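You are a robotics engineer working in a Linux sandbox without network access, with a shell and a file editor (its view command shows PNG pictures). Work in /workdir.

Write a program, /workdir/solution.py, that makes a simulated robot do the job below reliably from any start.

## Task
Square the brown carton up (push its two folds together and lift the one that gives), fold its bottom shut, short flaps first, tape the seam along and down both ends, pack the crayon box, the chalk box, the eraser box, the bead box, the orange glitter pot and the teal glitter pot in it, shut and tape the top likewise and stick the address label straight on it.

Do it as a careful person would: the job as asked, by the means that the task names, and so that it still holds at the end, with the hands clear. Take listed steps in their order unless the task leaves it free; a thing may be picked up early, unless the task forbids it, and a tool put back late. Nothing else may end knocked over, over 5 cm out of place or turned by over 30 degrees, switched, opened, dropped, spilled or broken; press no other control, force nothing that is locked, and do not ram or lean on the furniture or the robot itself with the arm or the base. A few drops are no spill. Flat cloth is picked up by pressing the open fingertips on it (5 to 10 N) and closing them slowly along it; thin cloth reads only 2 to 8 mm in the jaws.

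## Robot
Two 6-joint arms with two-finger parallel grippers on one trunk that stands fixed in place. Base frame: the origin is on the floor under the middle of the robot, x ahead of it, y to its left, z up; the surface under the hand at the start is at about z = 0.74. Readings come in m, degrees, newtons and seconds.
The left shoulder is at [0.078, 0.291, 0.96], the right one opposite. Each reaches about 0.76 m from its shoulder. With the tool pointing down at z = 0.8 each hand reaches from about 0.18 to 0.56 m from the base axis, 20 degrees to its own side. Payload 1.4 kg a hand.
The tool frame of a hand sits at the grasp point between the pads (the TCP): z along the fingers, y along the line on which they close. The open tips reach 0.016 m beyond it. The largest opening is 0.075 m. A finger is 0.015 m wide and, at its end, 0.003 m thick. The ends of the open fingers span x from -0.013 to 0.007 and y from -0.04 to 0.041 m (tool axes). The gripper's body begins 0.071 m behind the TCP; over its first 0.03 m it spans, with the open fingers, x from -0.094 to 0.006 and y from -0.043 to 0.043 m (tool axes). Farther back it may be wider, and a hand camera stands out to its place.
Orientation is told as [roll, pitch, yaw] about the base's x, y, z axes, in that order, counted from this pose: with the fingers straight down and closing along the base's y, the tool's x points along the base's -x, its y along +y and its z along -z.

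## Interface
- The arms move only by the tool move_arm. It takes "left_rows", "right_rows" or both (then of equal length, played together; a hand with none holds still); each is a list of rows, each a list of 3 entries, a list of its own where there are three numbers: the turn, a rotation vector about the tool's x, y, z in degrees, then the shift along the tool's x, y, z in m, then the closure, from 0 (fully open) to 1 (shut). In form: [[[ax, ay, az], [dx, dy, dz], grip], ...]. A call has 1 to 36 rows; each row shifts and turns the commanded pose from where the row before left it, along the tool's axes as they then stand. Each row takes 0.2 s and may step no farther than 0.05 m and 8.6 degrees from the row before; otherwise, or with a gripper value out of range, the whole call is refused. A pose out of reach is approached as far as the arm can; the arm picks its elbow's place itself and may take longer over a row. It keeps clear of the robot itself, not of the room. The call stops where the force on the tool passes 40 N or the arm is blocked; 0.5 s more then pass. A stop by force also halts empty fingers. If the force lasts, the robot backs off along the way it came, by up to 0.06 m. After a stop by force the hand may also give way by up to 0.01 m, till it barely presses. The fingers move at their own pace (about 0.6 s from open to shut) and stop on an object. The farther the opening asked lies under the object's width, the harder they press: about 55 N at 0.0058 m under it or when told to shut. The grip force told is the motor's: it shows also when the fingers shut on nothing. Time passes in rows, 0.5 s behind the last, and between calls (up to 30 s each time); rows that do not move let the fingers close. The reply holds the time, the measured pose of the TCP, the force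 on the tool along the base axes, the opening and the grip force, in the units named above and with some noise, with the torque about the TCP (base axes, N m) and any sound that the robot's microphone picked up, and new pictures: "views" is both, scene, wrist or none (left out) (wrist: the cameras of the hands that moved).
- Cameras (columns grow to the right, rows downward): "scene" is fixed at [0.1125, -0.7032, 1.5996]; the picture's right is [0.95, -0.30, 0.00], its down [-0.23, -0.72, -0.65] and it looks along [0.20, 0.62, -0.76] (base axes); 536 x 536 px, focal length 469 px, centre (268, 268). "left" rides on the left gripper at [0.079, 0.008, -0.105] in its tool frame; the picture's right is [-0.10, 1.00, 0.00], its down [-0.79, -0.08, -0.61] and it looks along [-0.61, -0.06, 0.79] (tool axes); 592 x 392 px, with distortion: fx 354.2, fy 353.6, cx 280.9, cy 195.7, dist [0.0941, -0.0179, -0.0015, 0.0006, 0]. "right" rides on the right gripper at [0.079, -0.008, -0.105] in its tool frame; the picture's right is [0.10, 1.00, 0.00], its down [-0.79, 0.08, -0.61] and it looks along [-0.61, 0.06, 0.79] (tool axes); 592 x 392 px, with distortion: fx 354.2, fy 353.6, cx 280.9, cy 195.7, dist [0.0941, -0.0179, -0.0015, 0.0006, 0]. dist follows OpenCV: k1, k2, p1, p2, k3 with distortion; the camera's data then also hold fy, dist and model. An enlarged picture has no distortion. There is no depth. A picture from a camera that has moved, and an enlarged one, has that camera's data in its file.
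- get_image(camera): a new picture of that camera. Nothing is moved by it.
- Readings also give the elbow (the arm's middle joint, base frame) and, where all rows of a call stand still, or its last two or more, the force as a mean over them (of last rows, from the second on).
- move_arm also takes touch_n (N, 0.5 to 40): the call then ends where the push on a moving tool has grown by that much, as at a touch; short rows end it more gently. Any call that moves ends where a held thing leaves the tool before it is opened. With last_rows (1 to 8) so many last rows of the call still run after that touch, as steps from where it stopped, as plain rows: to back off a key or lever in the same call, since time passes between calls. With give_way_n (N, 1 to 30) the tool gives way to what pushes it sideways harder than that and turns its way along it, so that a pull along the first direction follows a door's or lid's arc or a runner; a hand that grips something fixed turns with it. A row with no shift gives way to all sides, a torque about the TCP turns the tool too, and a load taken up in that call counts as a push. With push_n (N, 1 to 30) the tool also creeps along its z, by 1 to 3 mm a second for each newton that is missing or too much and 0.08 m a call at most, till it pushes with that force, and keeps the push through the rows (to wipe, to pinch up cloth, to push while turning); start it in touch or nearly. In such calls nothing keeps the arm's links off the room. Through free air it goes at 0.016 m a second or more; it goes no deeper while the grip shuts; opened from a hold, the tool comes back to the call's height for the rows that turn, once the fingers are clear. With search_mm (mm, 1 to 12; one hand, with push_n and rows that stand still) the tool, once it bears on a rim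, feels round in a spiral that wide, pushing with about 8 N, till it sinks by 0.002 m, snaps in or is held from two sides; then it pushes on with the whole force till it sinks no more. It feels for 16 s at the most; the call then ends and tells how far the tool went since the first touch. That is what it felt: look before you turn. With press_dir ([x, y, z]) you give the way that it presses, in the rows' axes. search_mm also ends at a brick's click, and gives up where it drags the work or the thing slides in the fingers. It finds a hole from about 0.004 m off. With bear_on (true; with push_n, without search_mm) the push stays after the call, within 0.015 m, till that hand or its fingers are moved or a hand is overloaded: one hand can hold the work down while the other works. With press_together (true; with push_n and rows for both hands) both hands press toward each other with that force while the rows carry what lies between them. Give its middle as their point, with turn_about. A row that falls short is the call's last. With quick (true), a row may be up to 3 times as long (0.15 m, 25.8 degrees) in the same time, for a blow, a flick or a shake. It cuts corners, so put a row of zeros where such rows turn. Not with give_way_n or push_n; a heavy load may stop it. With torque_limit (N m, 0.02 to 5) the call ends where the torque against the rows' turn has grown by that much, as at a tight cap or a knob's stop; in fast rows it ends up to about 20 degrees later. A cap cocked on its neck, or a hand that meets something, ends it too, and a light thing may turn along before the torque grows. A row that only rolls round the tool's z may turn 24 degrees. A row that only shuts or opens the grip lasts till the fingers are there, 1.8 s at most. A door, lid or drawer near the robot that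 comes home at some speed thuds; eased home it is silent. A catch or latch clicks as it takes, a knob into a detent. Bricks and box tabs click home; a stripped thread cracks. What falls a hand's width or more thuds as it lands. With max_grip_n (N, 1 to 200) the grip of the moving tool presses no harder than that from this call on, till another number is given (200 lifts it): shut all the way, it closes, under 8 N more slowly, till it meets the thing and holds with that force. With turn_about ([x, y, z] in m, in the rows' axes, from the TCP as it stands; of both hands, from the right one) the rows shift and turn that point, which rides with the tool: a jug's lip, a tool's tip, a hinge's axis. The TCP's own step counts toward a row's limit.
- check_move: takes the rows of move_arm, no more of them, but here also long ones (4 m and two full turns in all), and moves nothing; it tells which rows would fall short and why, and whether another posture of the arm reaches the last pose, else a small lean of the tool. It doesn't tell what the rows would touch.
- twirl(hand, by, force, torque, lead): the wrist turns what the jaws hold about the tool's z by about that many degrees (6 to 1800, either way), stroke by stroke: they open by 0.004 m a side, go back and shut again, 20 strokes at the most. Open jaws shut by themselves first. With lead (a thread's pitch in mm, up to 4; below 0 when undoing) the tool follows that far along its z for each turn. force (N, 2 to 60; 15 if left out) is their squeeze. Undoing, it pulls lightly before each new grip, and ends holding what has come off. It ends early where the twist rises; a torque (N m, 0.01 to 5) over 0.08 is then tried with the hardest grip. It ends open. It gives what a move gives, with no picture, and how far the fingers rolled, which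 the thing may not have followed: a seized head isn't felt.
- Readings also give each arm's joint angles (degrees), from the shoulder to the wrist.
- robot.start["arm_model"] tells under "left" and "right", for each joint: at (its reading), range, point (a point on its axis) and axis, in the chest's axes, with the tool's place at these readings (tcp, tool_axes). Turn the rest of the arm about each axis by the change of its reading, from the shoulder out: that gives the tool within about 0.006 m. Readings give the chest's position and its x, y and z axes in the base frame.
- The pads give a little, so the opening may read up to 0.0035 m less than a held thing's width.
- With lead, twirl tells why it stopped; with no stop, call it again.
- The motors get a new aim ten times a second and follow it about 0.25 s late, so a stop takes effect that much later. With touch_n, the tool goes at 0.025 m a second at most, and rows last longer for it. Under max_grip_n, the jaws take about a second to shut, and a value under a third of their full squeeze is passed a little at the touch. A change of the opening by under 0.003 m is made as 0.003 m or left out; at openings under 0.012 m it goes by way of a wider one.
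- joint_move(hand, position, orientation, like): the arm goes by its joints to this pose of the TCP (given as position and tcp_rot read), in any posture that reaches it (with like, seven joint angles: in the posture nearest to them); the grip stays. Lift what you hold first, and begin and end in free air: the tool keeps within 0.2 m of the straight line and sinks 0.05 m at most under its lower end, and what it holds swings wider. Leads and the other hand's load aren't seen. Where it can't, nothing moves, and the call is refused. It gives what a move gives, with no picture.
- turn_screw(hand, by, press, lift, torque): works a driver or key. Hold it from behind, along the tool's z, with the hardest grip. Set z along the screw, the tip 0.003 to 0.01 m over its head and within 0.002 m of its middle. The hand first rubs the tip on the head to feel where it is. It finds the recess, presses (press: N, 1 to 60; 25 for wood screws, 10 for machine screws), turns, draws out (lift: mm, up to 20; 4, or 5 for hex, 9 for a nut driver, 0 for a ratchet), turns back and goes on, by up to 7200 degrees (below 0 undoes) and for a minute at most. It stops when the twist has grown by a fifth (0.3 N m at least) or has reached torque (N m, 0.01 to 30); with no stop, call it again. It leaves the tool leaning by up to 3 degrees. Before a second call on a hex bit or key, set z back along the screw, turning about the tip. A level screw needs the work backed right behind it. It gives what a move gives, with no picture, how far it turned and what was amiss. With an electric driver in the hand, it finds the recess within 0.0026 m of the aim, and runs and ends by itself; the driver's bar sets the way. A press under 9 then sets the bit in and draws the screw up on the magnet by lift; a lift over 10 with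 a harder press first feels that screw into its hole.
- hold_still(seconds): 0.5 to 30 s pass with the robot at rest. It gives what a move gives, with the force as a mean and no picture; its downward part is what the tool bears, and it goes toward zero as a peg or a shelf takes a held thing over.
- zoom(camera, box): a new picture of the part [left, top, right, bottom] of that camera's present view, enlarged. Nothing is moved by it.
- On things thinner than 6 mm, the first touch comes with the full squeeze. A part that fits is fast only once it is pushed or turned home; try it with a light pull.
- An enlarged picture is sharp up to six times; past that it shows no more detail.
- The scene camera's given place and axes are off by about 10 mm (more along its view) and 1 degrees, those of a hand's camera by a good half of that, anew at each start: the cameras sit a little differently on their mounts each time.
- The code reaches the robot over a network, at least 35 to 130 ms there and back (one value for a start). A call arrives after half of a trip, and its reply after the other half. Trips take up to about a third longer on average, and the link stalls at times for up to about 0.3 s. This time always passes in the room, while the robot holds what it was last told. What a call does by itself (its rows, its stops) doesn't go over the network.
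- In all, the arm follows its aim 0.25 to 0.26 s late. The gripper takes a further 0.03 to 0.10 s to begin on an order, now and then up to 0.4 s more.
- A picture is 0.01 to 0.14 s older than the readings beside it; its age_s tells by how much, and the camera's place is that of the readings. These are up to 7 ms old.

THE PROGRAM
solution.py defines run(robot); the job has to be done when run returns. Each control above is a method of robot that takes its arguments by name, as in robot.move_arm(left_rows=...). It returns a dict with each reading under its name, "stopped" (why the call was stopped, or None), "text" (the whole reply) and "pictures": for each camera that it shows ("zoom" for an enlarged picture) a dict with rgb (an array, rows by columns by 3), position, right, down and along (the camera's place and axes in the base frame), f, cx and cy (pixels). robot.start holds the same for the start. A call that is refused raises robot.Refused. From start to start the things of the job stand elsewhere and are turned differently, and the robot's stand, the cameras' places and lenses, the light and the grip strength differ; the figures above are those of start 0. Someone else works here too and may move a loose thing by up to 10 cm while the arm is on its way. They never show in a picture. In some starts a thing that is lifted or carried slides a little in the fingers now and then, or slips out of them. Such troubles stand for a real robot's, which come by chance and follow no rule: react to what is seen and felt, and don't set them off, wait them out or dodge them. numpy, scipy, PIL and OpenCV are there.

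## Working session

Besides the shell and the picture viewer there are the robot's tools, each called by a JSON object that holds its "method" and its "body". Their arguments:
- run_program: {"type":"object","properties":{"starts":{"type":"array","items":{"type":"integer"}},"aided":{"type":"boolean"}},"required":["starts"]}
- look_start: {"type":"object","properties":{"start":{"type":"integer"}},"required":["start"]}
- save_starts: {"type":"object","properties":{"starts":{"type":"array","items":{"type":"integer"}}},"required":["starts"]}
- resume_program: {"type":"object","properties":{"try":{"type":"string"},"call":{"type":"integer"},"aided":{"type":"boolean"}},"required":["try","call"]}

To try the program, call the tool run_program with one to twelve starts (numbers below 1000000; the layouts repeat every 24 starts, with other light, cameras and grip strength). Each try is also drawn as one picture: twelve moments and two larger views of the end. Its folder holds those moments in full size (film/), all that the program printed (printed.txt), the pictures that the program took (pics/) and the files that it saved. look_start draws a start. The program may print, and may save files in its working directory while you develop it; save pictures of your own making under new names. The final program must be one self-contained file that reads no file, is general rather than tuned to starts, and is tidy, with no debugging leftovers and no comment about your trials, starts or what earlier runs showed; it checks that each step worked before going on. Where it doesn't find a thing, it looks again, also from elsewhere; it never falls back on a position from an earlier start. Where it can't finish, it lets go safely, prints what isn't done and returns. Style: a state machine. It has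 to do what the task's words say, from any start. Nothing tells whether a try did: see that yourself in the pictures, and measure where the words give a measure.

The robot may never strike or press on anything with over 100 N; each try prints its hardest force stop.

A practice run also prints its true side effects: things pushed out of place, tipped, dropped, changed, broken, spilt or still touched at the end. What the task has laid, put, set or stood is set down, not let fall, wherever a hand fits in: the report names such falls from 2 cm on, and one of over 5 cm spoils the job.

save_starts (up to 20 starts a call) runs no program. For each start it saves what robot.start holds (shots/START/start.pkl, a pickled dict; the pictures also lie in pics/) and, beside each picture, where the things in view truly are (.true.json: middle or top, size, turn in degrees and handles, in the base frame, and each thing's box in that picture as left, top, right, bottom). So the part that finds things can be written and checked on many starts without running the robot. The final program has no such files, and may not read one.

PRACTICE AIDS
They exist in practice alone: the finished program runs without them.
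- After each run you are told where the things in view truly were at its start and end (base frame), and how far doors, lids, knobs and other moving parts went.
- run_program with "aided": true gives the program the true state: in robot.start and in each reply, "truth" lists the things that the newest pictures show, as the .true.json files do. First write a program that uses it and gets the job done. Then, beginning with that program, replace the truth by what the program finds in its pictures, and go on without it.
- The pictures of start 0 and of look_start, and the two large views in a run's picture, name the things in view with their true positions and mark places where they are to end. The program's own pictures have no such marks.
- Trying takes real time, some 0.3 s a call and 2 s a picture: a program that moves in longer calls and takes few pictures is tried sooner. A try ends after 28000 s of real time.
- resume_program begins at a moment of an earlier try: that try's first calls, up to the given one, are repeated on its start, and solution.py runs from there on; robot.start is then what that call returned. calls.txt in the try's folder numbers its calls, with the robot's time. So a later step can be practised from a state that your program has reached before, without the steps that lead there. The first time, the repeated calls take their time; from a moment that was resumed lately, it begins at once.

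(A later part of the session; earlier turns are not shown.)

```bash
cd /workdir; dev/l.sh 4 0.62
```

```text
/workdir/runs/018_start12
29.0 (150, 0.1)
[-0.107 -3.292 -2.55  -6.803 -1.073 -2.831] [ 0.143 -0.523  0.02   1.235  0.007  0.016]
[ 0.363 -0.015 -0.309 -5.279  1.126 -0.954] [0.113 0.654 0.461 0.659 0.307 0.092]
[-0.393 -3.139 -2.543 -6.822 -1.338 -2.715] [-0.143 -0.37   0.027  1.216 -0.258  0.132]
[ 0.519 -0.288 -0.772 -4.474  1.204 -1.081] [ 0.269  0.381 -0.003  1.464  0.385 -0.034]
mean strain [ 0.096 -1.683 -1.543 -5.844 -0.02  -1.895] bias [ 0.    -1.719 -1.669 -6.988 -0.131 -1.947]
#116 t176 above r (410,54,963) e(0,0,1) r(0,0,0) f(3,3,-5) w22
    roller (-71,-2,28)
#119 t179 press r (407,55,945) e(-3,2,-2) r(0,0,0) f(3,3,-10) w22
    roller (-68,0,10)
['crayon box', 'chalk box', 'eraser box', 'bead box', 'orange glitter pot', 'teal glitter pot', 'address label', 'red tape gun', 'label feeder']
#121 t181 roll r (344,71,946) e(2,0,-2) r(0,-1,0) f(-5,-4,1) w22
    roller (-5,0,11)
   #123 roll  Fb:0 Lb:-0 Kt:0 Ft:0 Lt:-0 Kw:178 Lw:2 in (357,201,822) -90.0 
#124 t183 roll2 r (306,82,946) e(2,0,-2) r(-1,-1,0) f(-10,-10,8) w22
    roller (34,0,12)
== rolled #125 t183 wall 38
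#126 t185 lift r (282,90,982) e(-2,2,4) r(1,0,1) f(-6,-7,7) w22
    roller (64,-6,45)
   #128 lift  Fb:0 Lb:-0 Kt:0 Ft:0 Lt:-0 Kw:178 Lw:2 in (357,204,818) -90.0 
['crayon box', 'chalk box', 'eraser box', 'bead box', 'orange glitter pot', 'teal glitter pot', 'address label', 'red tape gun', 'label feeder']
#129 t188 0 r (363,66,995) e(1,-1,4) r(0,-1,-1) f(-1,-4,3) w22
    roller (76,-2,50)
#131 t191 -20 r (423,49,969) e(0,-1,1) r(0,0,-1) f(0,-2,2) w22
    roller (80,-1,48)
#133 t193 -35 r (461,39,941) e(-1,0,4) r(0,0,0) f(0,-1,1) w22
    roller (81,0,50)
#135 t195 -50 r (491,31,898) e(-2,-1,2) r(0,0,0) f(0,-1,1) w22
    roller (82,1,49)
#137 t197 -65 r (515,28,866) e(3,1,16) r(0,-1,0) f(0,-1,0) w22
    roller (77,-4,61)
#139 t201 away r (475,35,934) e(2,-1,-8) r(0,1,0) f(-1,1,-2) w22
    roller (100,1,87)
   #141 away  Fb:0 Lb:0 Kt:0 Ft:0 Lt:-0 Kw:178 Lw:2 in (357,204,818) -90.0 
end #141 t201 wall 61
```

View /workdir/tmp/m.png

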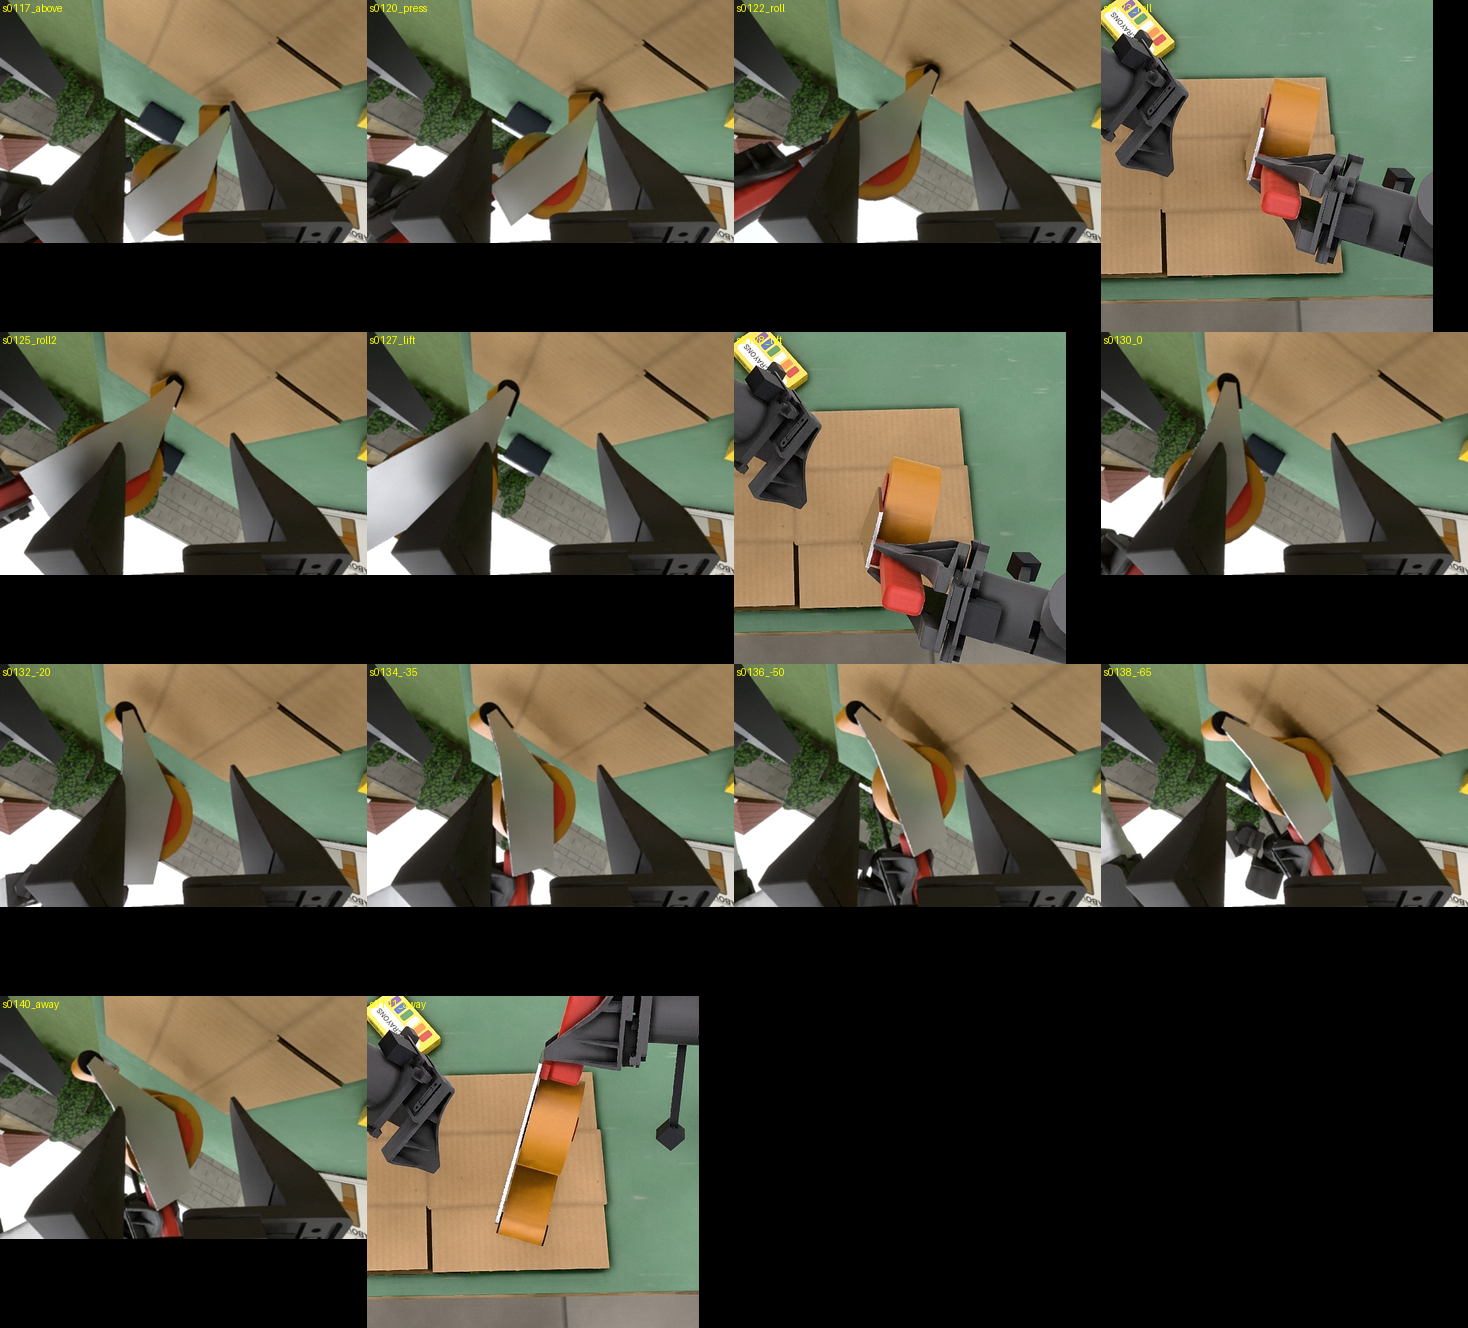

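```bash
cd /workdir; cat dev/gunlib.py - > dev/e15.py <<'EOF'
def experiment(job, body, state):
    r=body.right; H=r.held; Hi=H.inverse()
    B=level(.40,.03,TABLE+.012,165)
    def T(x,z,lam): return gun_on(B,x,z+.012,lam)@Hi
    r.weight=4.5; r.weight_at=H@vec(.02,0,.028); r.presses_at=H@ROLLER
    for k,(x,z,lam) in enumerate([(.0,.12,-60),(0,.15,-95)]):
        body.travel('right',T(x,z,lam),pace=.6); body.settle('right'); at=r.pose@H@ROLLER
        snap('z%d'%k,at,.07)
    G=r.pose@H; n=0
    for d in [vec(.02,0,-.2),vec(.14,.0,-.14),vec(.07,.14,-.12),vec(.07,-.14,-.12)]:
      best=None
      for roll in range(0,360,20):
        p=G@(ROLLER+d); e=Pose(p,axes(G@ROLLER-p,y=-Z)@rot(Z,roll)); P=e@Pose(vec(0,0,0),rot(X,-17))@body.eye('left').inverse()
        s=min(body.left.room(P),10)+300*min(body.clearance('left',body.left.angles(P),[CLUTTER])[0],.02)
        if best is None or s>best[0]: best=(s,P,roll)
      log(best[0],best[2])
      if best[0]<8: continue
      body.travel('left',best[1],0); body.settle('left'); c=body.look('left'); u,v=c.project(G@ROLLER)
      z=SPY.zoom(camera='left',box=[int(u-90),int(max(v-70,0)),int(u+90),int(max(v-70,0)+140)])['pictures']['zoom']; keep(Camera(z),'w%d'%n); n+=1
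EOF
dev/b.sh dev/e15.py runs/017_start12/ck_0106_held.pkl
```

```text
resume: runs/017_start12/ck_0106_held.pkl
```

{"method": "resume_program", "body": {"try": "017_start12", "call": 106, "aided": true}}

```text
start 12: the program ran to its end; ended at 190 s after 25 calls; force stops 0; side effects: mailing gun is still touched; picture: runs/019_start12/film.png
truly, at the start (base frame, m): brown carton middle [0.397, 0.204, 0.742], turned -90.0 degrees; crayon box middle [0.587, 0.189, 0.75], turned 38.0 degrees; brown carton inside top [0.357, 0.204, 0.818], turned -90.0 degrees; chalk box middle [0.353, 0.5, 0.752], turned 122.0 degrees; eraser box middle [0.683, 0.383, 0.754], turned 34.0 degrees; bead box middle [0.46, 0.548, 0.755], turned -141.0 degrees; orange glitter pot middle [0.454, 0.361, 0.761], turned 73.0 degrees; teal glitter pot middle [0.462, 0.461, 0.761], turned 142.0 degrees; address label middle [0.425, -0.325, 0.815], turned -90.0 degrees; brown carton back bottom flap middle [0.314, 0.054, 0.751], turned to 0.0 degrees (shut 90.0, open 0.0); brown carton back wall middle [0.398, 0.054, 0.751], turned to 178.0 degrees (shut 90.0, open 0.0); brown carton front bottom flap middle [0.313, 0.204, 0.742], turned to 0.0 degrees (shut 90.0, open 0.0); brown carton back top flap middle [0.482, 0.055, 0.751], turned to 0.0 degrees (shut 90.0, open 0.0); brown carton left bottom flap middle [0.317, 0.234, 0.748], turned to 0.0 degrees (shut 90.0, open 0.0); brown carton left wall middle [0.397, 0.234, 0.748], turned to 2.0 degrees (shut 90.0, open 0.0); red tape gun middle [0.464, -0.186, 0.769], turned 2.0 degrees
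truly, at the end (base frame, m): crayon box middle [0.587, 0.189, 0.75], turned 38.0 degrees; brown carton inside top [0.353, 0.237, 0.818], turned -90.0 degrees; chalk box middle [0.353, 0.5, 0.752], turned 122.0 degrees; eraser box middle [0.683, 0.383, 0.754], turned 34.0 degrees; bead box middle [0.46, 0.548, 0.755], turned -141.0 degrees; teal glitter pot middle [0.462, 0.461, 0.761], turned 142.0 degrees; address label middle [0.425, -0.325, 0.815], turned -90.0 degrees; red tape gun middle [0.533, -0.018, 0.851], turned 177.0 degrees; brown carton back wall middle [0.394, 0.087, 0.751], turned to 178.0 degrees (shut 90.0, open 0.0); brown carton back top flap middle [0.477, 0.087, 0.751], turned to 0.4 degrees (shut 90.0, open 0.0); brown carton back bottom flap middle [0.31, 0.087, 0.751], turned to 0.0 degrees (shut 90.0, open 0.0); brown carton left wall middle [0.393, 0.267, 0.748], turned to 2.0 degrees (shut 90.0, open 0.0); brown carton front bottom flap middle [0.309, 0.236, 0.742], turned to 0.0 degrees (shut 90.0, open 0.0); brown carton left bottom flap middle [0.313, 0.267, 0.748], turned to 0.0 degrees (shut 90.0, open 0.0); leaflet middle [0.849, 0.06, 0.873], turned -90.0 degrees; label feeder middle [0.451, -0.325, 0.777], turned -90.0 degrees
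truly, parts that move: brown carton back bottom flap turns from 90 (shut) to 0 (open) degrees: 0 at the start, 0 to 0 on the way, 0 at the end; brown carton back wall turns from 90 (shut) to 0 (open) degrees: 178 at the start, 178 to 178 on the way, 178 at the end; brown carton front bottom flap turns from 90 (shut) to 0 (open) degrees: 0 at the start, 0 to 0 on the way, 0 at the end; brown carton back top flap turns from 90 (shut) to 0 (open) degrees: 0 at the start, 0 to 0.4 on the way, 0.4 at the end; brown carton left bottom flap turns from 90 (shut) to 0 (open) degrees: 0 at the start, 0 to 0 on the way, 0 at the end; brown carton left wall turns from 90 (shut) to 0 (open) degrees: 2 at the start, 2 to 2 on the way, 2 at the end; brown carton front top flap turns from 90 (shut) to 0 (open) degrees: 0 at the start, 0 to 0 on the way, 0 at the end; brown carton left top flap turns from 90 (shut) to 0 (open) degrees: 0 at the start, 0 to 0 on the way, 0 at the end
```

```bash
cd /workdir; dev/l.sh 3 0.75
```

```text
/workdir/runs/019_start12
   #112 z0  Kb:0 Lb:0 Kt:0 Ft:0 Lt:0 Kw:178 in (353,237,818) -90.0 
   #115 z1  Kb:0 Kt:0 Ft:0 Lt:0 Kw:178 in (353,237,818) -90.0 
13.10238254866394 180
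16.0 140
-81.04562032443175 180
16.0 20
end #131 t190 wall 52
```

View /workdir/tmp/m.png

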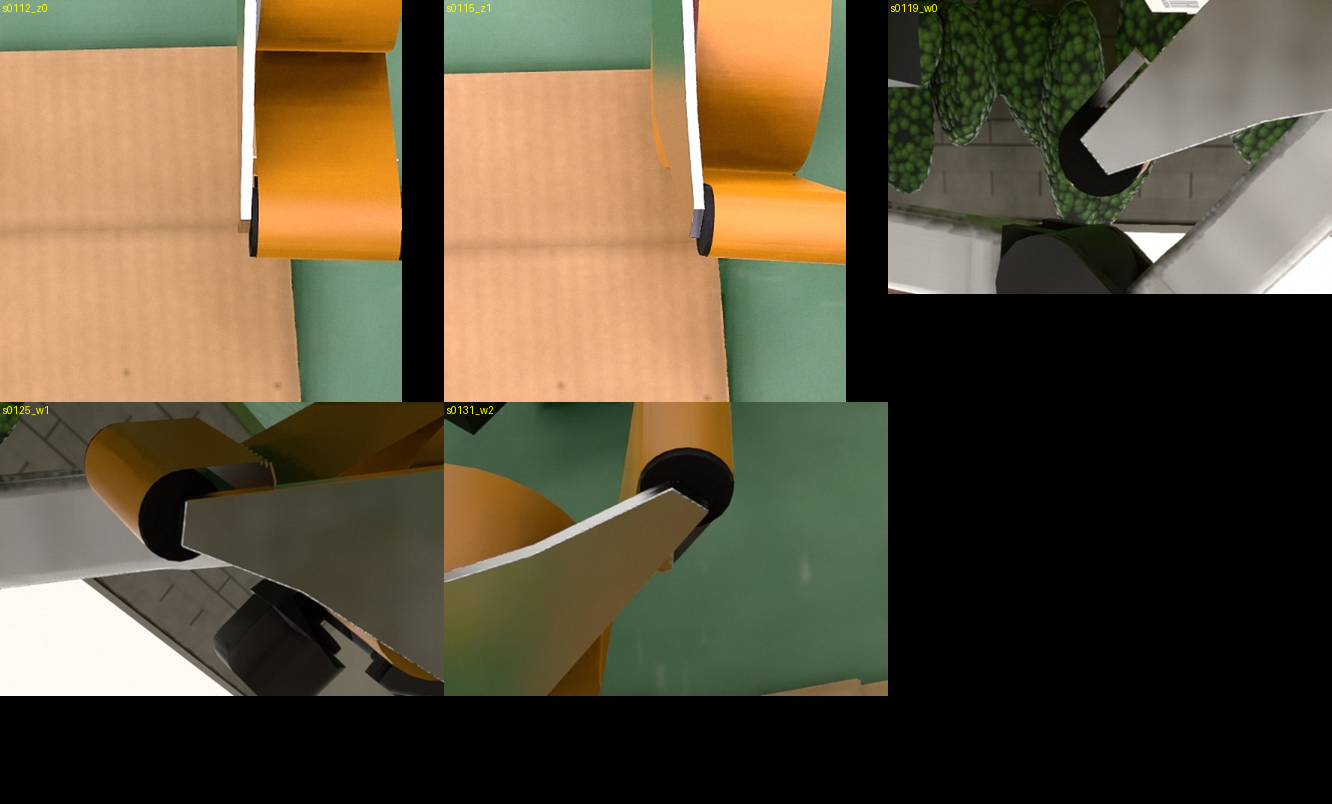

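```bash
cd /workdir; cat >> dev/gunlib.py <<'EOF'
GUN_BALLS=vec((.137,-.051,.012,.016),(.137,-.051,.044,.016),(.105,-.035,.028,.03),(.032,.009,.028,.06),(-.09,-.017,.029,.02),(-.135,-.017,.029,.02))
def holding(r,H):
    r.held=H; r.weight=4.3; r.weight_at=H@vec(.02,0,.028); r.presses_at=H@ROLLER; r.load=np.c_[H@GUN_BALLS[:,:3],GUN_BALLS[:,3]]
EOF
cat dev/gunlib.py - > dev/e16.py <<'EOF'
def experiment(job, body, state):
    r=body.right; H=r.held; Hi=H.inverse(); holding(r,H)
    B=level(.40,.06,TABLE+.011,165)
    def T(x,z,lam): return gun_on(B,x,z+.012,lam)@Hi
    body.move(right=r.aimed.shifted(.1*Z)); body.travel('right',T(-.04,.08,0),pace=.6)
    for lam in (0,-33,55):
        body.move(right=T(-.04,.03,lam)); body.move(right=T(-.04,.01,lam)); body.settle('right')
        body.move(right=T(-.04,-.002,lam),speed=.03); body.move(right=-15*Z); body.wait(2); arms('press',['right'])
        body.move(right=T(.04,-.002,lam),speed=.03); arms('roll',['right']); log('    roller',ints(1000*B.local(r.pose@H@ROLLER)))
        body.move(right=(T(.05,.03,lam),0*Z),speed=.04); snap(lam,B.p,.16)
    body.move(right=T(.05,.08,55)); snap('end',B.p,.16)
EOF
dev/b.sh dev/e16.py runs/017_start12/ck_0106_held.pkl
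```

```text
resume: runs/017_start12/ck_0106_held.pkl
```

{"method": "resume_program", "body": {"try": "017_start12", "call": 106, "aided": true}}

```text
start 12: the program ran to its end; ended at 211 s after 35 calls; force stops 0; side effects: mailing gun is still touched; picture: runs/020_start12/film.png
truly, at the start (base frame, m): brown carton middle [0.397, 0.204, 0.742], turned -90.0 degrees; crayon box middle [0.587, 0.189, 0.75], turned 38.0 degrees; brown carton inside top [0.357, 0.204, 0.818], turned -90.0 degrees; chalk box middle [0.353, 0.5, 0.752], turned 122.0 degrees; eraser box middle [0.683, 0.383, 0.754], turned 34.0 degrees; bead box middle [0.46, 0.548, 0.755], turned -141.0 degrees; orange glitter pot middle [0.454, 0.361, 0.761], turned 73.0 degrees; teal glitter pot middle [0.462, 0.461, 0.761], turned 142.0 degrees; address label middle [0.425, -0.325, 0.815], turned -90.0 degrees; brown carton back bottom flap middle [0.314, 0.054, 0.751], turned to 0.0 degrees (shut 90.0, open 0.0); brown carton back wall middle [0.398, 0.054, 0.751], turned to 178.0 degrees (shut 90.0, open 0.0); brown carton front bottom flap middle [0.313, 0.204, 0.742], turned to 0.0 degrees (shut 90.0, open 0.0); brown carton back top flap middle [0.482, 0.055, 0.751], turned to 0.0 degrees (shut 90.0, open 0.0); brown carton left bottom flap middle [0.317, 0.234, 0.748], turned to 0.0 degrees (shut 90.0, open 0.0); brown carton left wall middle [0.397, 0.234, 0.748], turned to 2.0 degrees (shut 90.0, open 0.0); red tape gun middle [0.464, -0.186, 0.769], turned 2.0 degrees
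truly, at the end (base frame, m): crayon box middle [0.587, 0.189, 0.75], turned 38.0 degrees; brown carton inside top [0.357, 0.201, 0.822], turned -90.0 degrees; chalk box middle [0.353, 0.5, 0.752], turned 122.0 degrees; eraser box middle [0.683, 0.383, 0.754], turned 34.0 degrees; bead box middle [0.46, 0.548, 0.755], turned -141.0 degrees; orange glitter pot middle [0.454, 0.361, 0.761], turned 73.0 degrees; teal glitter pot middle [0.462, 0.461, 0.761], turned 142.0 degrees; address label middle [0.425, -0.325, 0.815], turned -90.0 degrees; red tape gun middle [0.277, 0.084, 0.9], turned -21.0 degrees; brown carton back bottom flap middle [0.314, 0.054, 0.749], turned to 0.4 degrees (shut 90.0, open 0.0); brown carton front bottom flap middle [0.313, 0.204, 0.745], turned to 0.0 degrees (shut 90.0, open 0.0); brown carton left bottom flap middle [0.317, 0.234, 0.753], turned to -0.0 degrees (shut 90.0, open 0.0); brown carton back wall middle [0.398, 0.054, 0.749], turned to 178.0 degrees (shut 90.0, open 0.0); brown carton left wall middle [0.397, 0.234, 0.753], turned to 2.0 degrees (shut 90.0, open 0.0); brown carton back top flap middle [0.482, 0.055, 0.749], turned to 0.4 degrees (shut 90.0, open 0.0); brown carton front top flap middle [0.481, 0.205, 0.745], turned to 0.0 degrees (shut 90.0, open 0.0)
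truly, parts that move: brown carton back bottom flap turns from 90 (shut) to 0 (open) degrees: 0 at the start, 0 to 0.4 on the way, 0.4 at the end; brown carton back wall turns from 90 (shut) to 0 (open) degrees: 178 at the start, 178 to 178 on the way, 178 at the end; brown carton front bottom flap turns from 90 (shut) to 0 (open) degrees: 0 at the start, 0 to 0 on the way, 0 at the end; brown carton back top flap turns from 90 (shut) to 0 (open) degrees: 0 at the start, 0 to 0.4 on the way, 0.4 at the end; brown carton left bottom flap turns from 90 (shut) to 0 (open) degrees: 0 at the start, 0 to 0 on the way, -0 at the end; brown carton left wall turns from 90 (shut) to 0 (open) degrees: 2 at the start, 2 to 2 on the way, 2 at the end; brown carton front top flap turns from 90 (shut) to 0 (open) degrees: 0 at the start, 0 to 0 on the way, 0 at the end; brown carton left top flap turns from 90 (shut) to 0 (open) degrees: 0 at the start, 0 to 0 on the way, -0 at the end
```

```bash
cd /workdir; dev/l.sh 4 0.6
```

```text
/workdir/runs/020_start12
#115 t170 press r (478,68,959) e(1,3,6) r(1,-2,1) f(0,-1,-15) w22
#116 t173 roll r (416,81,962) e(16,-6,9) r(0,-6,-2) f(-1,3,-15) w22
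    roller (5,-4,16)
   #118 0  Kb:0 Fb:0 Lb:0 Kt:0 Ft:0 Kw:178 Lw:2 in (357,204,818) -90.0 
#125 t186 press r (572,40,906) e(-1,0,2) r(1,-1,0) f(-1,-1,-15) w22
#126 t189 roll r (505,54,910) e(9,-6,6) r(1,-4,-1) f(-1,4,-15) w22
    roller (21,-3,7)
   #128 -33  Kb:0 Fb:-0 Kt:0 Ft:0 Lt:-0 Kw:178 Lw:2 in (357,204,818) -90.0 
#136 t205 press r (313,114,901) e(1,4,2) r(2,0,0) f(1,1,-13) w22
  #137 t207 move_arm !!  right hand out of reach, approached as far as the arm can: row 9 (row 9: the arm would meet the robot's body; short by 0.005 m and 0.0 degrees)
#137 t207 roll r (275,112,892) e(0,0,0) r(0,0,0) f(0,0,-4) w22
    roller (0,13,1)
   #139 55  Kb:0 Fb:0 Lb:-0 Kt:0 Ft:0 Kw:178 Lw:2 in (357,201,822) -90.0 
   #141 end  Kb:0 Fb:0 Lb:-0 Kt:0 Ft:0 Kw:178 Lw:2 in (357,201,822) -90.0 
end #141 t211 wall 81
```

View /workdir/tmp/m.png

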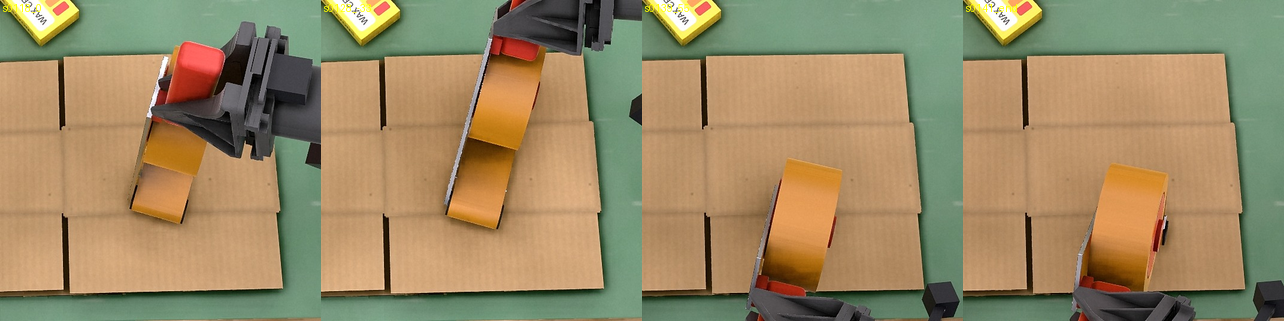

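```bash
cd /workdir; cat dev/gunlib.py - > dev/e17.py <<'EOF'
def experiment(job, body, state):
    r=body.right; H=r.held; Hi=H.inverse(); holding(r,H)
    B=level(.397,.234,TABLE+.010,180)
    def T(x,z,lam): return gun_on(B,x,z+.012,lam)@Hi
    body.move(right=r.aimed.shifted(.1*Z)); body.travel('right',T(-.0,.08,10),pace=.6)
    lam=10
    body.move(right=T(-.0,.01,lam)); body.settle('right')
    body.move(right=T(-.0,-.002,lam),speed=.03); body.move(right=-10*Z); body.wait(2); arms('press',['right']); snap('p',B.p,.16)
    body.move(right=T(.07,-.002,lam),speed=.03); arms('roll',['right']); log('    roller',ints(1000*B.local(r.pose@H@ROLLER)))
    body.move(right=(T(.08,.03,lam+15),0*Z),speed=.04); snap(lam,B.p,.16)
    body.move(right=T(.08,.08,25)); snap('end',B.p,.16); log([k for k in SPY.truth if 'carton' not in k])
EOF
dev/b.sh dev/e17.py runs/017_start12/ck_0106_held.pkl
```

```text
resume: runs/017_start12/ck_0106_held.pkl
```

{"method": "resume_program", "body": {"try": "017_start12", "call": 106, "aided": true}}

```text
start 12: the program ran to its end; ended at 176 s after 15 calls; force stops 0; side effects: mailing gun is still touched; picture: runs/021_start12/film.png
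truly, at the start (base frame, m): brown carton middle [0.397, 0.204, 0.742], turned -90.0 degrees; crayon box middle [0.587, 0.189, 0.75], turned 38.0 degrees; brown carton inside top [0.357, 0.204, 0.818], turned -90.0 degrees; chalk box middle [0.353, 0.5, 0.752], turned 122.0 degrees; eraser box middle [0.683, 0.383, 0.754], turned 34.0 degrees; bead box middle [0.46, 0.548, 0.755], turned -141.0 degrees; orange glitter pot middle [0.454, 0.361, 0.761], turned 73.0 degrees; teal glitter pot middle [0.462, 0.461, 0.761], turned 142.0 degrees; address label middle [0.425, -0.325, 0.815], turned -90.0 degrees; brown carton back bottom flap middle [0.314, 0.054, 0.751], turned to 0.0 degrees (shut 90.0, open 0.0); brown carton back wall middle [0.398, 0.054, 0.751], turned to 178.0 degrees (shut 90.0, open 0.0); brown carton front bottom flap middle [0.313, 0.204, 0.742], turned to 0.0 degrees (shut 90.0, open 0.0); brown carton back top flap middle [0.482, 0.055, 0.751], turned to 0.0 degrees (shut 90.0, open 0.0); brown carton left bottom flap middle [0.317, 0.234, 0.748], turned to 0.0 degrees (shut 90.0, open 0.0); brown carton left wall middle [0.397, 0.234, 0.748], turned to 2.0 degrees (shut 90.0, open 0.0); red tape gun middle [0.464, -0.186, 0.769], turned 2.0 degrees
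truly, at the end (base frame, m): brown carton middle [0.397, 0.204, 0.742], turned -90.0 degrees; crayon box middle [0.587, 0.189, 0.75], turned 38.0 degrees; chalk box middle [0.353, 0.5, 0.752], turned 122.0 degrees; eraser box middle [0.683, 0.383, 0.754], turned 34.0 degrees; bead box middle [0.46, 0.548, 0.755], turned -141.0 degrees; orange glitter pot middle [0.454, 0.361, 0.761], turned 73.0 degrees; teal glitter pot middle [0.462, 0.461, 0.761], turned 142.0 degrees; address label middle [0.425, -0.325, 0.815], turned -90.0 degrees; red tape gun middle [0.307, 0.238, 0.989], turned 6.0 degrees; brown carton left bottom flap middle [0.317, 0.234, 0.748], turned to 0.4 degrees (shut 90.0, open 0.0); brown carton front bottom flap middle [0.313, 0.204, 0.742], turned to 0.0 degrees (shut 90.0, open 0.0); brown carton left wall middle [0.397, 0.234, 0.748], turned to 2.0 degrees (shut 90.0, open 0.0); brown carton back bottom flap middle [0.314, 0.054, 0.751], turned to 0.0 degrees (shut 90.0, open 0.0); brown carton left top flap middle [0.476, 0.235, 0.748], turned to 0.0 degrees (shut 90.0, open 0.0); brown carton front top flap middle [0.481, 0.205, 0.742], turned to 0.0 degrees (shut 90.0, open 0.0); brown carton back wall middle [0.398, 0.054, 0.751], turned to 178.0 degrees (shut 90.0, open 0.0)
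truly, parts that move: brown carton back bottom flap turns from 90 (shut) to 0 (open) degrees: 0 at the start, 0 to 0 on the way, 0 at the end; brown carton back wall turns from 90 (shut) to 0 (open) degrees: 178 at the start, 178 to 178 on the way, 178 at the end; brown carton front bottom flap turns from 90 (shut) to 0 (open) degrees: 0 at the start, 0 to 0 on the way, 0 at the end; brown carton back top flap turns from 90 (shut) to 0 (open) degrees: 0 at the start, 0 to 0.4 on the way, 0.4 at the end; brown carton left bottom flap turns from 90 (shut) to 0 (open) degrees: 0 at the start, 0 to 0.4 on the way, 0.4 at the end; brown carton left wall turns from 90 (shut) to 0 (open) degrees: 2 at the start, 2 to 2 on the way, 2 at the end; brown carton front top flap turns from 90 (shut) to 0 (open) degrees: 0 at the start, 0 to 0 on the way, 0 at the end; brown carton left top flap turns from 90 (shut) to 0 (open) degrees: 0 at the start, 0 to 0 on the way, 0 at the end
```

```bash
cd /workdir; dev/l.sh 4 0.7
```

```text
/workdir/runs/021_start12
#115 t169 press r (395,261,961) e(-2,2,6) r(1,-1,1) f(0,2,-12) w22
   #116 p  Fb:0 Lb:0 Ft:0 Lt:0 Kw:178 Lw:2 in (357,204,818) -90.0 F (397,204,742) tilt 0
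#117 t172 roll r (338,260,962) e(11,0,7) r(1,-4,-1) f(-1,0,-9) w22
    roller (47,-5,17)
   #119 10  Kb:0 Fb:0 Lb:0 Ft:0 Lt:0 Lw:2 in (357,204,818) -90.0 F (397,204,742) tilt 0
   #121 end  Kb:0 Fb:0 Lb:0 Ft:0 Lt:0 Lw:2 in (357,204,818) -90.0 F (397,204,742) tilt 0
['crayon box', 'chalk box', 'eraser box', 'bead box', 'orange glitter pot', 'teal glitter pot', 'address label', 'red tape gun', 'label feeder']
end #121 t176 wall 25
```

View /workdir/tmp/m.png

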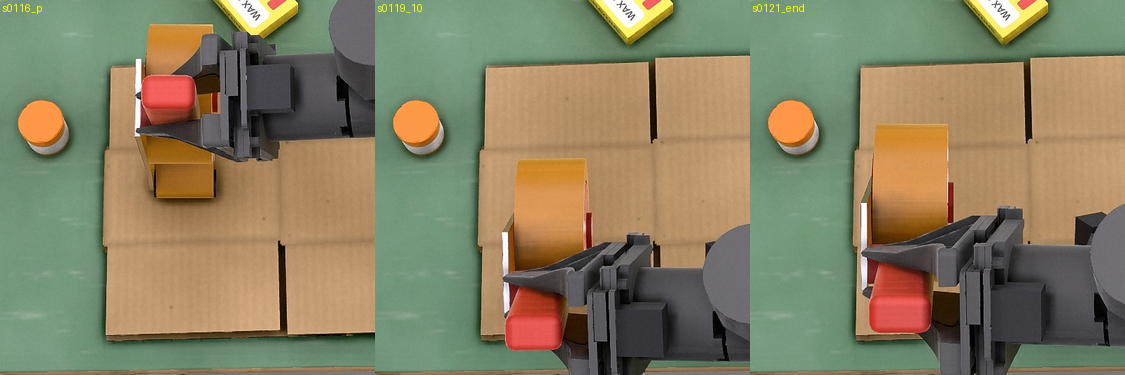

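```bash
cd /workdir; ls runs/021_start12/film; python3 -c "
from PIL import Image; import glob
f=sorted(glob.glob('runs/021_start12/film/*')); print([Image.open(x).size for x in f[-3:]]); im=Image.open('runs/021_start12/film.png'); print(im.size); w,h=im.size; im.crop((0,int(h*.55),w,h)).save('tmp/m.png')"
```

```text
00_151s.png
01_151s.png
02_159s.png
03_159s.png
04_159s.png
05_159s.png
06_169s.png
07_169s.png
08_169s.png
09_169s.png
10_176s.png
11_176s.png
[(640, 400), (640, 400), (640, 400)]
(1280, 1000)
```

View /workdir/tmp/m.png

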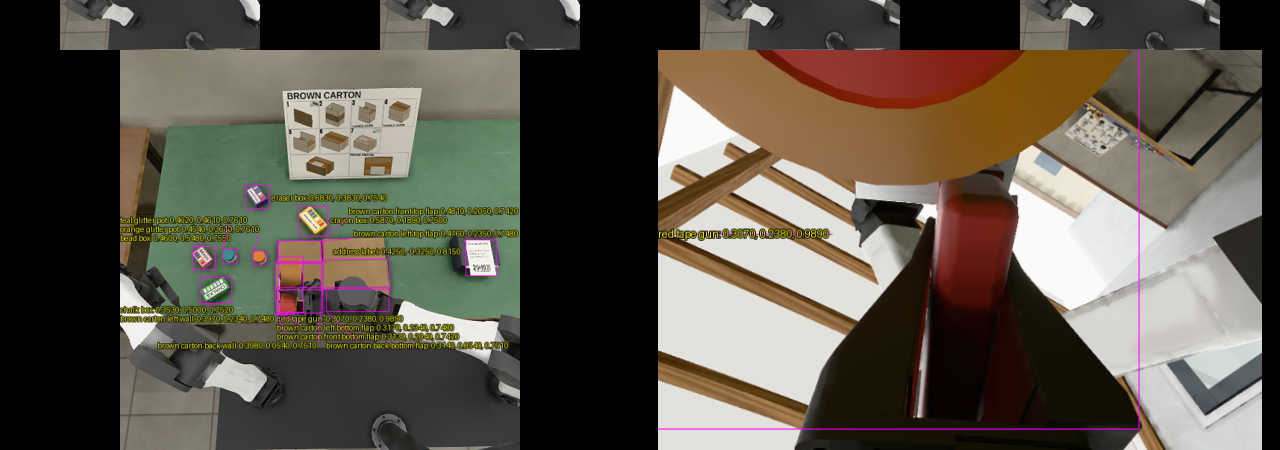

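```bash
cd /workdir; cat dev/gunlib.py - > dev/e17.py <<'EOF'
def experiment(job, body, state):
    r=body.right; H=r.held; Hi=H.inverse(); holding(r,H)
    B=level(.397,.234,TABLE+.010,180)
    def T(x,z,lam): return gun_on(B,x,z+.012,lam)@Hi
    body.move(right=r.aimed.shifted(.1*Z)); body.travel('right',T(-.0,.08,10),pace=.6)
    for lam,x0 in ((10,0),(-25,-.02)):
        body.move(right=T(x0,.05,lam)); body.move(right=T(x0,.01,lam)); body.settle('right')
        body.move(right=T(x0,-.002,lam),speed=.03); body.move(right=-10*Z); body.wait(2); arms('press',['right'])
        body.move(right=T(.07,-.002,lam),speed=.03); arms('roll',['right'])
        body.move(right=(T(.08,.03,lam),0*Z),speed=.04)
        body.move(right=T(.08,.05,10).shifted(-.09*Y),speed=.06); snap('end',B.p,.16)
EOF
dev/b.sh dev/e17.py runs/017_start12/ck_0106_held.pkl
```

```text
resume: runs/017_start12/ck_0106_held.pkl
```

{"method": "resume_program", "body": {"try": "017_start12", "call": 106, "aided": true}}

```text
start 12: the program ran to its end; ended at 177 s after 14 calls; force stops 0; side effects: mailing gun is still touched; picture: runs/022_start12/film.png
truly, at the start (base frame, m): brown carton middle [0.397, 0.204, 0.742], turned -90.0 degrees; crayon box middle [0.587, 0.189, 0.75], turned 38.0 degrees; brown carton inside top [0.357, 0.204, 0.818], turned -90.0 degrees; chalk box middle [0.353, 0.5, 0.752], turned 122.0 degrees; eraser box middle [0.683, 0.383, 0.754], turned 34.0 degrees; bead box middle [0.46, 0.548, 0.755], turned -141.0 degrees; orange glitter pot middle [0.454, 0.361, 0.761], turned 73.0 degrees; teal glitter pot middle [0.462, 0.461, 0.761], turned 142.0 degrees; address label middle [0.425, -0.325, 0.815], turned -90.0 degrees; brown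 carton back bottom flap middle [0.314, 0.054, 0.751], turned to 0.0 degrees (shut 90.0, open 0.0); brown carton back wall middle [0.398, 0.054, 0.751], turned to 178.0 degrees (shut 90.0, open 0.0); brown carton front bottom flap middle [0.313, 0.204, 0.742], turned to 0.0 degrees (shut 90.0, open 0.0); brown carton back top flap middle [0.482, 0.055, 0.751], turned to 0.0 degrees (shut 90.0, open 0.0); brown carton left bottom flap middle [0.317, 0.234, 0.748], turned to 0.0 degrees (shut 90.0, open 0.0); brown carton left wall middle [0.397, 0.234, 0.748], turned to 2.0 degrees (shut 90.0, open 0.0); red tape gun middle [0.464, -0.186, 0.769], turned 2.0 degrees
truly, at the end (base frame, m): brown carton middle [0.397, 0.204, 0.742], turned -90.0 degrees; crayon box middle [0.587, 0.189, 0.75], turned 38.0 degrees; brown carton inside top [0.357, 0.204, 0.818], turned -90.0 degrees; chalk box middle [0.353, 0.5, 0.752], turned 122.0 degrees; eraser box middle [0.683, 0.383, 0.754], turned 34.0 degrees; bead box middle [0.46, 0.548, 0.755], turned -141.0 degrees; orange glitter pot middle [0.454, 0.361, 0.761], turned 73.0 degrees; teal glitter pot middle [0.462, 0.461, 0.761], turned 142.0 degrees; address label middle [0.425, -0.325, 0.815], turned -90.0 degrees; red tape gun middle [0.344, 0.148, 0.953], turned 8.0 degrees; brown carton front bottom flap middle [0.313, 0.204, 0.742], turned to 0.0 degrees (shut 90.0, open 0.0); brown carton left bottom flap middle [0.317, 0.234, 0.748], turned to 0.4 degrees (shut 90.0, open 0.0); brown carton back bottom flap middle [0.314, 0.054, 0.751], turned to 0.0 degrees (shut 90.0, open 0.0); brown carton left wall middle [0.397, 0.234, 0.748], turned to 2.0 degrees (shut 90.0, open 0.0); brown carton back wall middle [0.398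, 0.054, 0.751], turned to 178.0 degrees (shut 90.0, open 0.0); brown carton left top flap middle [0.476, 0.235, 0.748], turned to 0.0 degrees (shut 90.0, open 0.0)
truly, parts that move: brown carton back bottom flap turns from 90 (shut) to 0 (open) degrees: 0 at the start, 0 to 0 on the way, 0 at the end; brown carton back wall turns from 90 (shut) to 0 (open) degrees: 178 at the start, 178 to 178 on the way, 178 at the end; brown carton front bottom flap turns from 90 (shut) to 0 (open) degrees: 0 at the start, 0 to 0 on the way, 0 at the end; brown carton back top flap turns from 90 (shut) to 0 (open) degrees: 0 at the start, 0 to 0.4 on the way, 0.4 at the end; brown carton left bottom flap turns from 90 (shut) to 0 (open) degrees: 0 at the start, 0 to 0.4 on the way, 0.4 at the end; brown carton left wall turns from 90 (shut) to 0 (open) degrees: 2 at the start, 2 to 2 on the way, 2 at the end; brown carton front top flap turns from 90 (shut) to 0 (open) degrees: 0 at the start, 0 to 0 on the way, 0 at the end; brown carton left top flap turns from 90 (shut) to 0 (open) degrees: 0 at the start, 0 to 0 on the way, 0 at the end
failed: py", line 551, in move
    raise Trouble(f"the {hand} arm cannot reach")
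<run_path>.Trouble: the right arm cannot reach
```

```bash
cd /workdir; dev/l.sh 4 0.7
```

```text
/workdir/runs/022_start12
#116 t170 press r (393,261,961) e(-4,2,6) r(1,-1,1) f(0,2,-12) w22
#117 t173 roll r (338,261,962) e(11,1,6) r(2,-4,-1) f(-1,1,-10) w22
   #120 end  Kb:0 Fb:0 Lb:0 Lt:0 Kw:178 Lw:2 in (357,204,818) -90.0 F (397,204,742) tilt 0
Traceback (most recent call last):
  File "solution.py", line 973, in run
    experiment(job, job.body, state)
    ~~~~~~~~~~^^^^^^^^^^^^^^^^^^^^^^
  File "solution.py", line 997, in experiment
    body.move(right=T(x0,.05,lam)); body.move(right=T(x0,.01,lam)); body.settle('right')
    ~~~~~~~~~^^^^^^^^^^^^^^^^^^^^^
  File "solution.py", line 551, in move
    raise Trouble(f"the {hand} arm cannot reach")
<run_path>.Trouble: the right arm cannot reach

end #120 t177 wall 26
```

View /workdir/tmp/m.png

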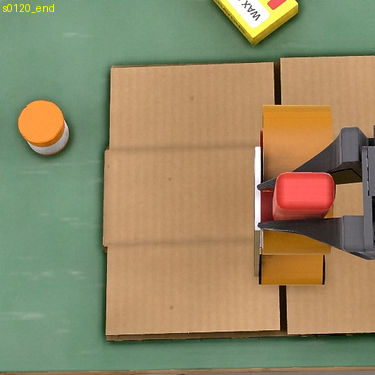

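```bash
cd /workdir
cat > dev/sqlib.py <<'EOF'
def square(job, body):
    F=job.flat; U=F.R[:,0]; w=.03
    def L(u,z,lean=8): return tip_at(F@vec(u,0,z),F.R@rot(Z,90)@rot(X,-lean)@DOWN)
    def Rr(u,z,lean=30): return tip_at(F@vec(u,0,z),F.R@rot(Z,90)@rot(X,lean)@DOWN)
    def cradle(a,th):
        lean=np.interp(th,[30,90,140],[30,45,25]); cu,cz=a+.2135+.15*cos(th),.15*sin(th)+.004
        back=w/2*(1+sin(lean)**2)/cos(lean) if th<90-lean else w*sin(lean)*cos(th)/sin(th)+w/2*cos(lean)
        return Rr(cu-back,cz-w/2*sin(lean),lean)
    body.travel('left',L(-.2,.12),1); body.travel('right',Rr(.18,.12),1-w/WIDEST)
    body.move(L(-.192,.015),Rr(.178,.022)); body.settle('left','right')
    body.move(L(-.192,.003),Rr(.178,.010),speed=.04)
    body.move(L(-.184,.003),Rr(.160,.010),speed=.03); arms('at')
    body.move((L(-.184,.004),17*U),-17*U); arms('17')
    body.move(right=Rr(.156,.055),speed=.03); arms(); snap('pop',F.p+.05*Z,.3)
    for th,f in [(30,13),(45,6),(60,4),(75,3),(88,2)]:
        a=-.18+.065*(th-15)/75
        body.move((L(a-.004,.004,8+27*(th-15)/75),f*U),(cradle(a,th),-f*U),speed=.04); arms(th); snap(th,F.p+.05*Z,.3)
    body.move(right=-2*U-7*Z); arms('press')
    body.move(left=[(L(a-.03,.03,30),0*U),L(a-.07,.12,20)]); body.park('left'); snap('alone',F.p+.05*Z,.3)
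    return cradle,a,U
EOF
cat dev/sqlib.py - > dev/e18.py <<'EOF'
def experiment(job, body, state):
    F=job.flat; cradle,a,U=square(job,body)
    for top in (120,140,155):
        body.move(right=[(cradle(a,th),-2*U-7*Z) for th in range(95,top+1,5)],speed=.06); arms(top,['right']); snap(top,F.p+.05*Z,.3)
        back={120:80,140:90,155:100}[top]
        body.move(right=[(cradle(a,th),-2*Z) for th in range(top-5,back-1,-5)],speed=.06); arms('back',['right']); snap('back',F.p+.05*Z,.3)
        if top==120: continue
        body.move(right=(cradle(a,back).shifted(.02*U+.03*Z),0*Z)); snap('free',F.p+.05*Z,.3); checkpoint('free%d'%top)
        th=SPY.truth['brown carton left wall']['now']
        if th>80: break
        body.move(right=[cradle(a,th).shifted(.02*U+.02*Z),cradle(a,th),-7*Z]+[cradle(a,t) for t in np.arange(th,95,5)],speed=.06)
EOF
dev/b.sh dev/e18.py runs/008_start12/ck_0074_square.pkl
```

```text
resume: runs/008_start12/ck_0074_square.pkl
```

{"method": "resume_program", "body": {"try": "008_start12", "call": 74, "aided": true}}

```text
start 12: the program ran to its end; ended at 192 s after 45 calls; force stops 0; side effects: none; picture: runs/023_start12/film.png
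truly, at the start (base frame, m): brown carton middle [0.397, 0.204, 0.742], turned -90.0 degrees; crayon box middle [0.587, 0.189, 0.75], turned 38.0 degrees; brown carton inside top [0.357, 0.204, 0.818], turned -90.0 degrees; chalk box middle [0.353, 0.5, 0.752], turned 122.0 degrees; eraser box middle [0.683, 0.383, 0.754], turned 34.0 degrees; bead box middle [0.46, 0.548, 0.755], turned -141.0 degrees; orange glitter pot middle [0.454, 0.361, 0.761], turned 73.0 degrees; teal glitter pot middle [0.462, 0.461, 0.761], turned 142.0 degrees; address label middle [0.425, -0.325, 0.815], turned -90.0 degrees; brown carton back bottom flap middle [0.314, 0.054, 0.751], turned to 0.0 degrees (shut 90.0, open 0.0); brown carton back wall middle [0.398, 0.054, 0.751], turned to 178.0 degrees (shut 90.0, open 0.0); brown carton front bottom flap middle [0.313, 0.204, 0.742], turned to 0.0 degrees (shut 90.0, open 0.0); brown carton back top flap middle [0.482, 0.055, 0.751], turned to 0.0 degrees (shut 90.0, open 0.0); brown carton left bottom flap middle [0.317, 0.234, 0.748], turned to 0.0 degrees (shut 90.0, open 0.0); brown carton left wall middle [0.397, 0.234, 0.748], turned to 2.0 degrees (shut 90.0, open 0.0); red tape gun middle [0.464, -0.186, 0.769], turned 2.0 degrees
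truly, at the end (base frame, m): crayon box middle [0.587, 0.189, 0.75], turned 38.0 degrees; brown carton inside top [0.352, 0.252, 0.847], turned -89.0 degrees; chalk box middle [0.353, 0.5, 0.752], turned 122.0 degrees; eraser box middle [0.683, 0.383, 0.754], turned 34.0 degrees; bead box middle [0.46, 0.548, 0.755], turned -141.0 degrees; orange glitter pot middle [0.455, 0.363, 0.761], turned 73.0 degrees; teal glitter pot middle [0.462, 0.461, 0.761], turned 142.0 degrees; address label middle [0.425, -0.325, 0.815], turned -90.0 degrees; brown carton right wall middle [0.397, 0.085, 0.75], turned to 2.0 degrees (shut 90.0, open 0.0); brown carton back wall middle [0.396, 0.114, 0.761], turned to 178.0 degrees (shut 90.0, open 0.0); brown carton right bottom flap middle [0.317, 0.083, 0.749], turned to 0.6 degrees (shut 90.0, open 0.0); brown carton left wall middle [0.392, 0.293, 0.783], turned to 2.0 degrees (shut 90.0, open 0.0); brown carton right top flap middle [0.477, 0.087, 0.751], turned to 0.6 degrees (shut 90.0, open 0.0); brown carton back bottom flap middle [0.312, 0.112, 0.759], turned to -0.2 degrees (shut 90.0, open 0.0); brown carton left bottom flap middle [0.312, 0.291, 0.782], turned to -1.0 degrees (shut 90.0, open 0.0); brown carton back top flap middle [0.48, 0.116, 0.762], turned to -0.2 degrees (shut 90.0, open 0.0)
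truly, parts that move: brown carton back bottom flap turns from 90 (shut) to 0 (open) degrees: 0 at the start, -0.2 to 0 on the way, -0.2 at the end; brown carton back wall turns from 90 (shut) to 0 (open) degrees: 178 at the start, 178 to 178 on the way, 178 at the end; brown carton front bottom flap turns from 90 (shut) to 0 (open) degrees: 0 at the start, 0 to 0.9 on the way, 0.8 at the end; brown carton back top flap turns from 90 (shut) to 0 (open) degrees: 0 at the start, -0.3 to 0 on the way, -0.2 at the end; brown carton left bottom flap turns from 90 (shut) to 0 (open) degrees: 0 at the start, -1 to 0 on the way, -1 at the end; brown carton left wall turns from 90 (shut) to 0 (open) degrees: 2 at the start, 2 to 2.1 on the way, 2 at the end; brown carton left top flap turns from 90 (shut) to 0 (open) degrees: 0 at the start, 0 to 0.3 on the way, 0.3 at the end; brown carton front top flap turns from 90 (shut) to 0 (open) degrees: 0 at the start, 0 to 0 on the way, -0 at the end
```

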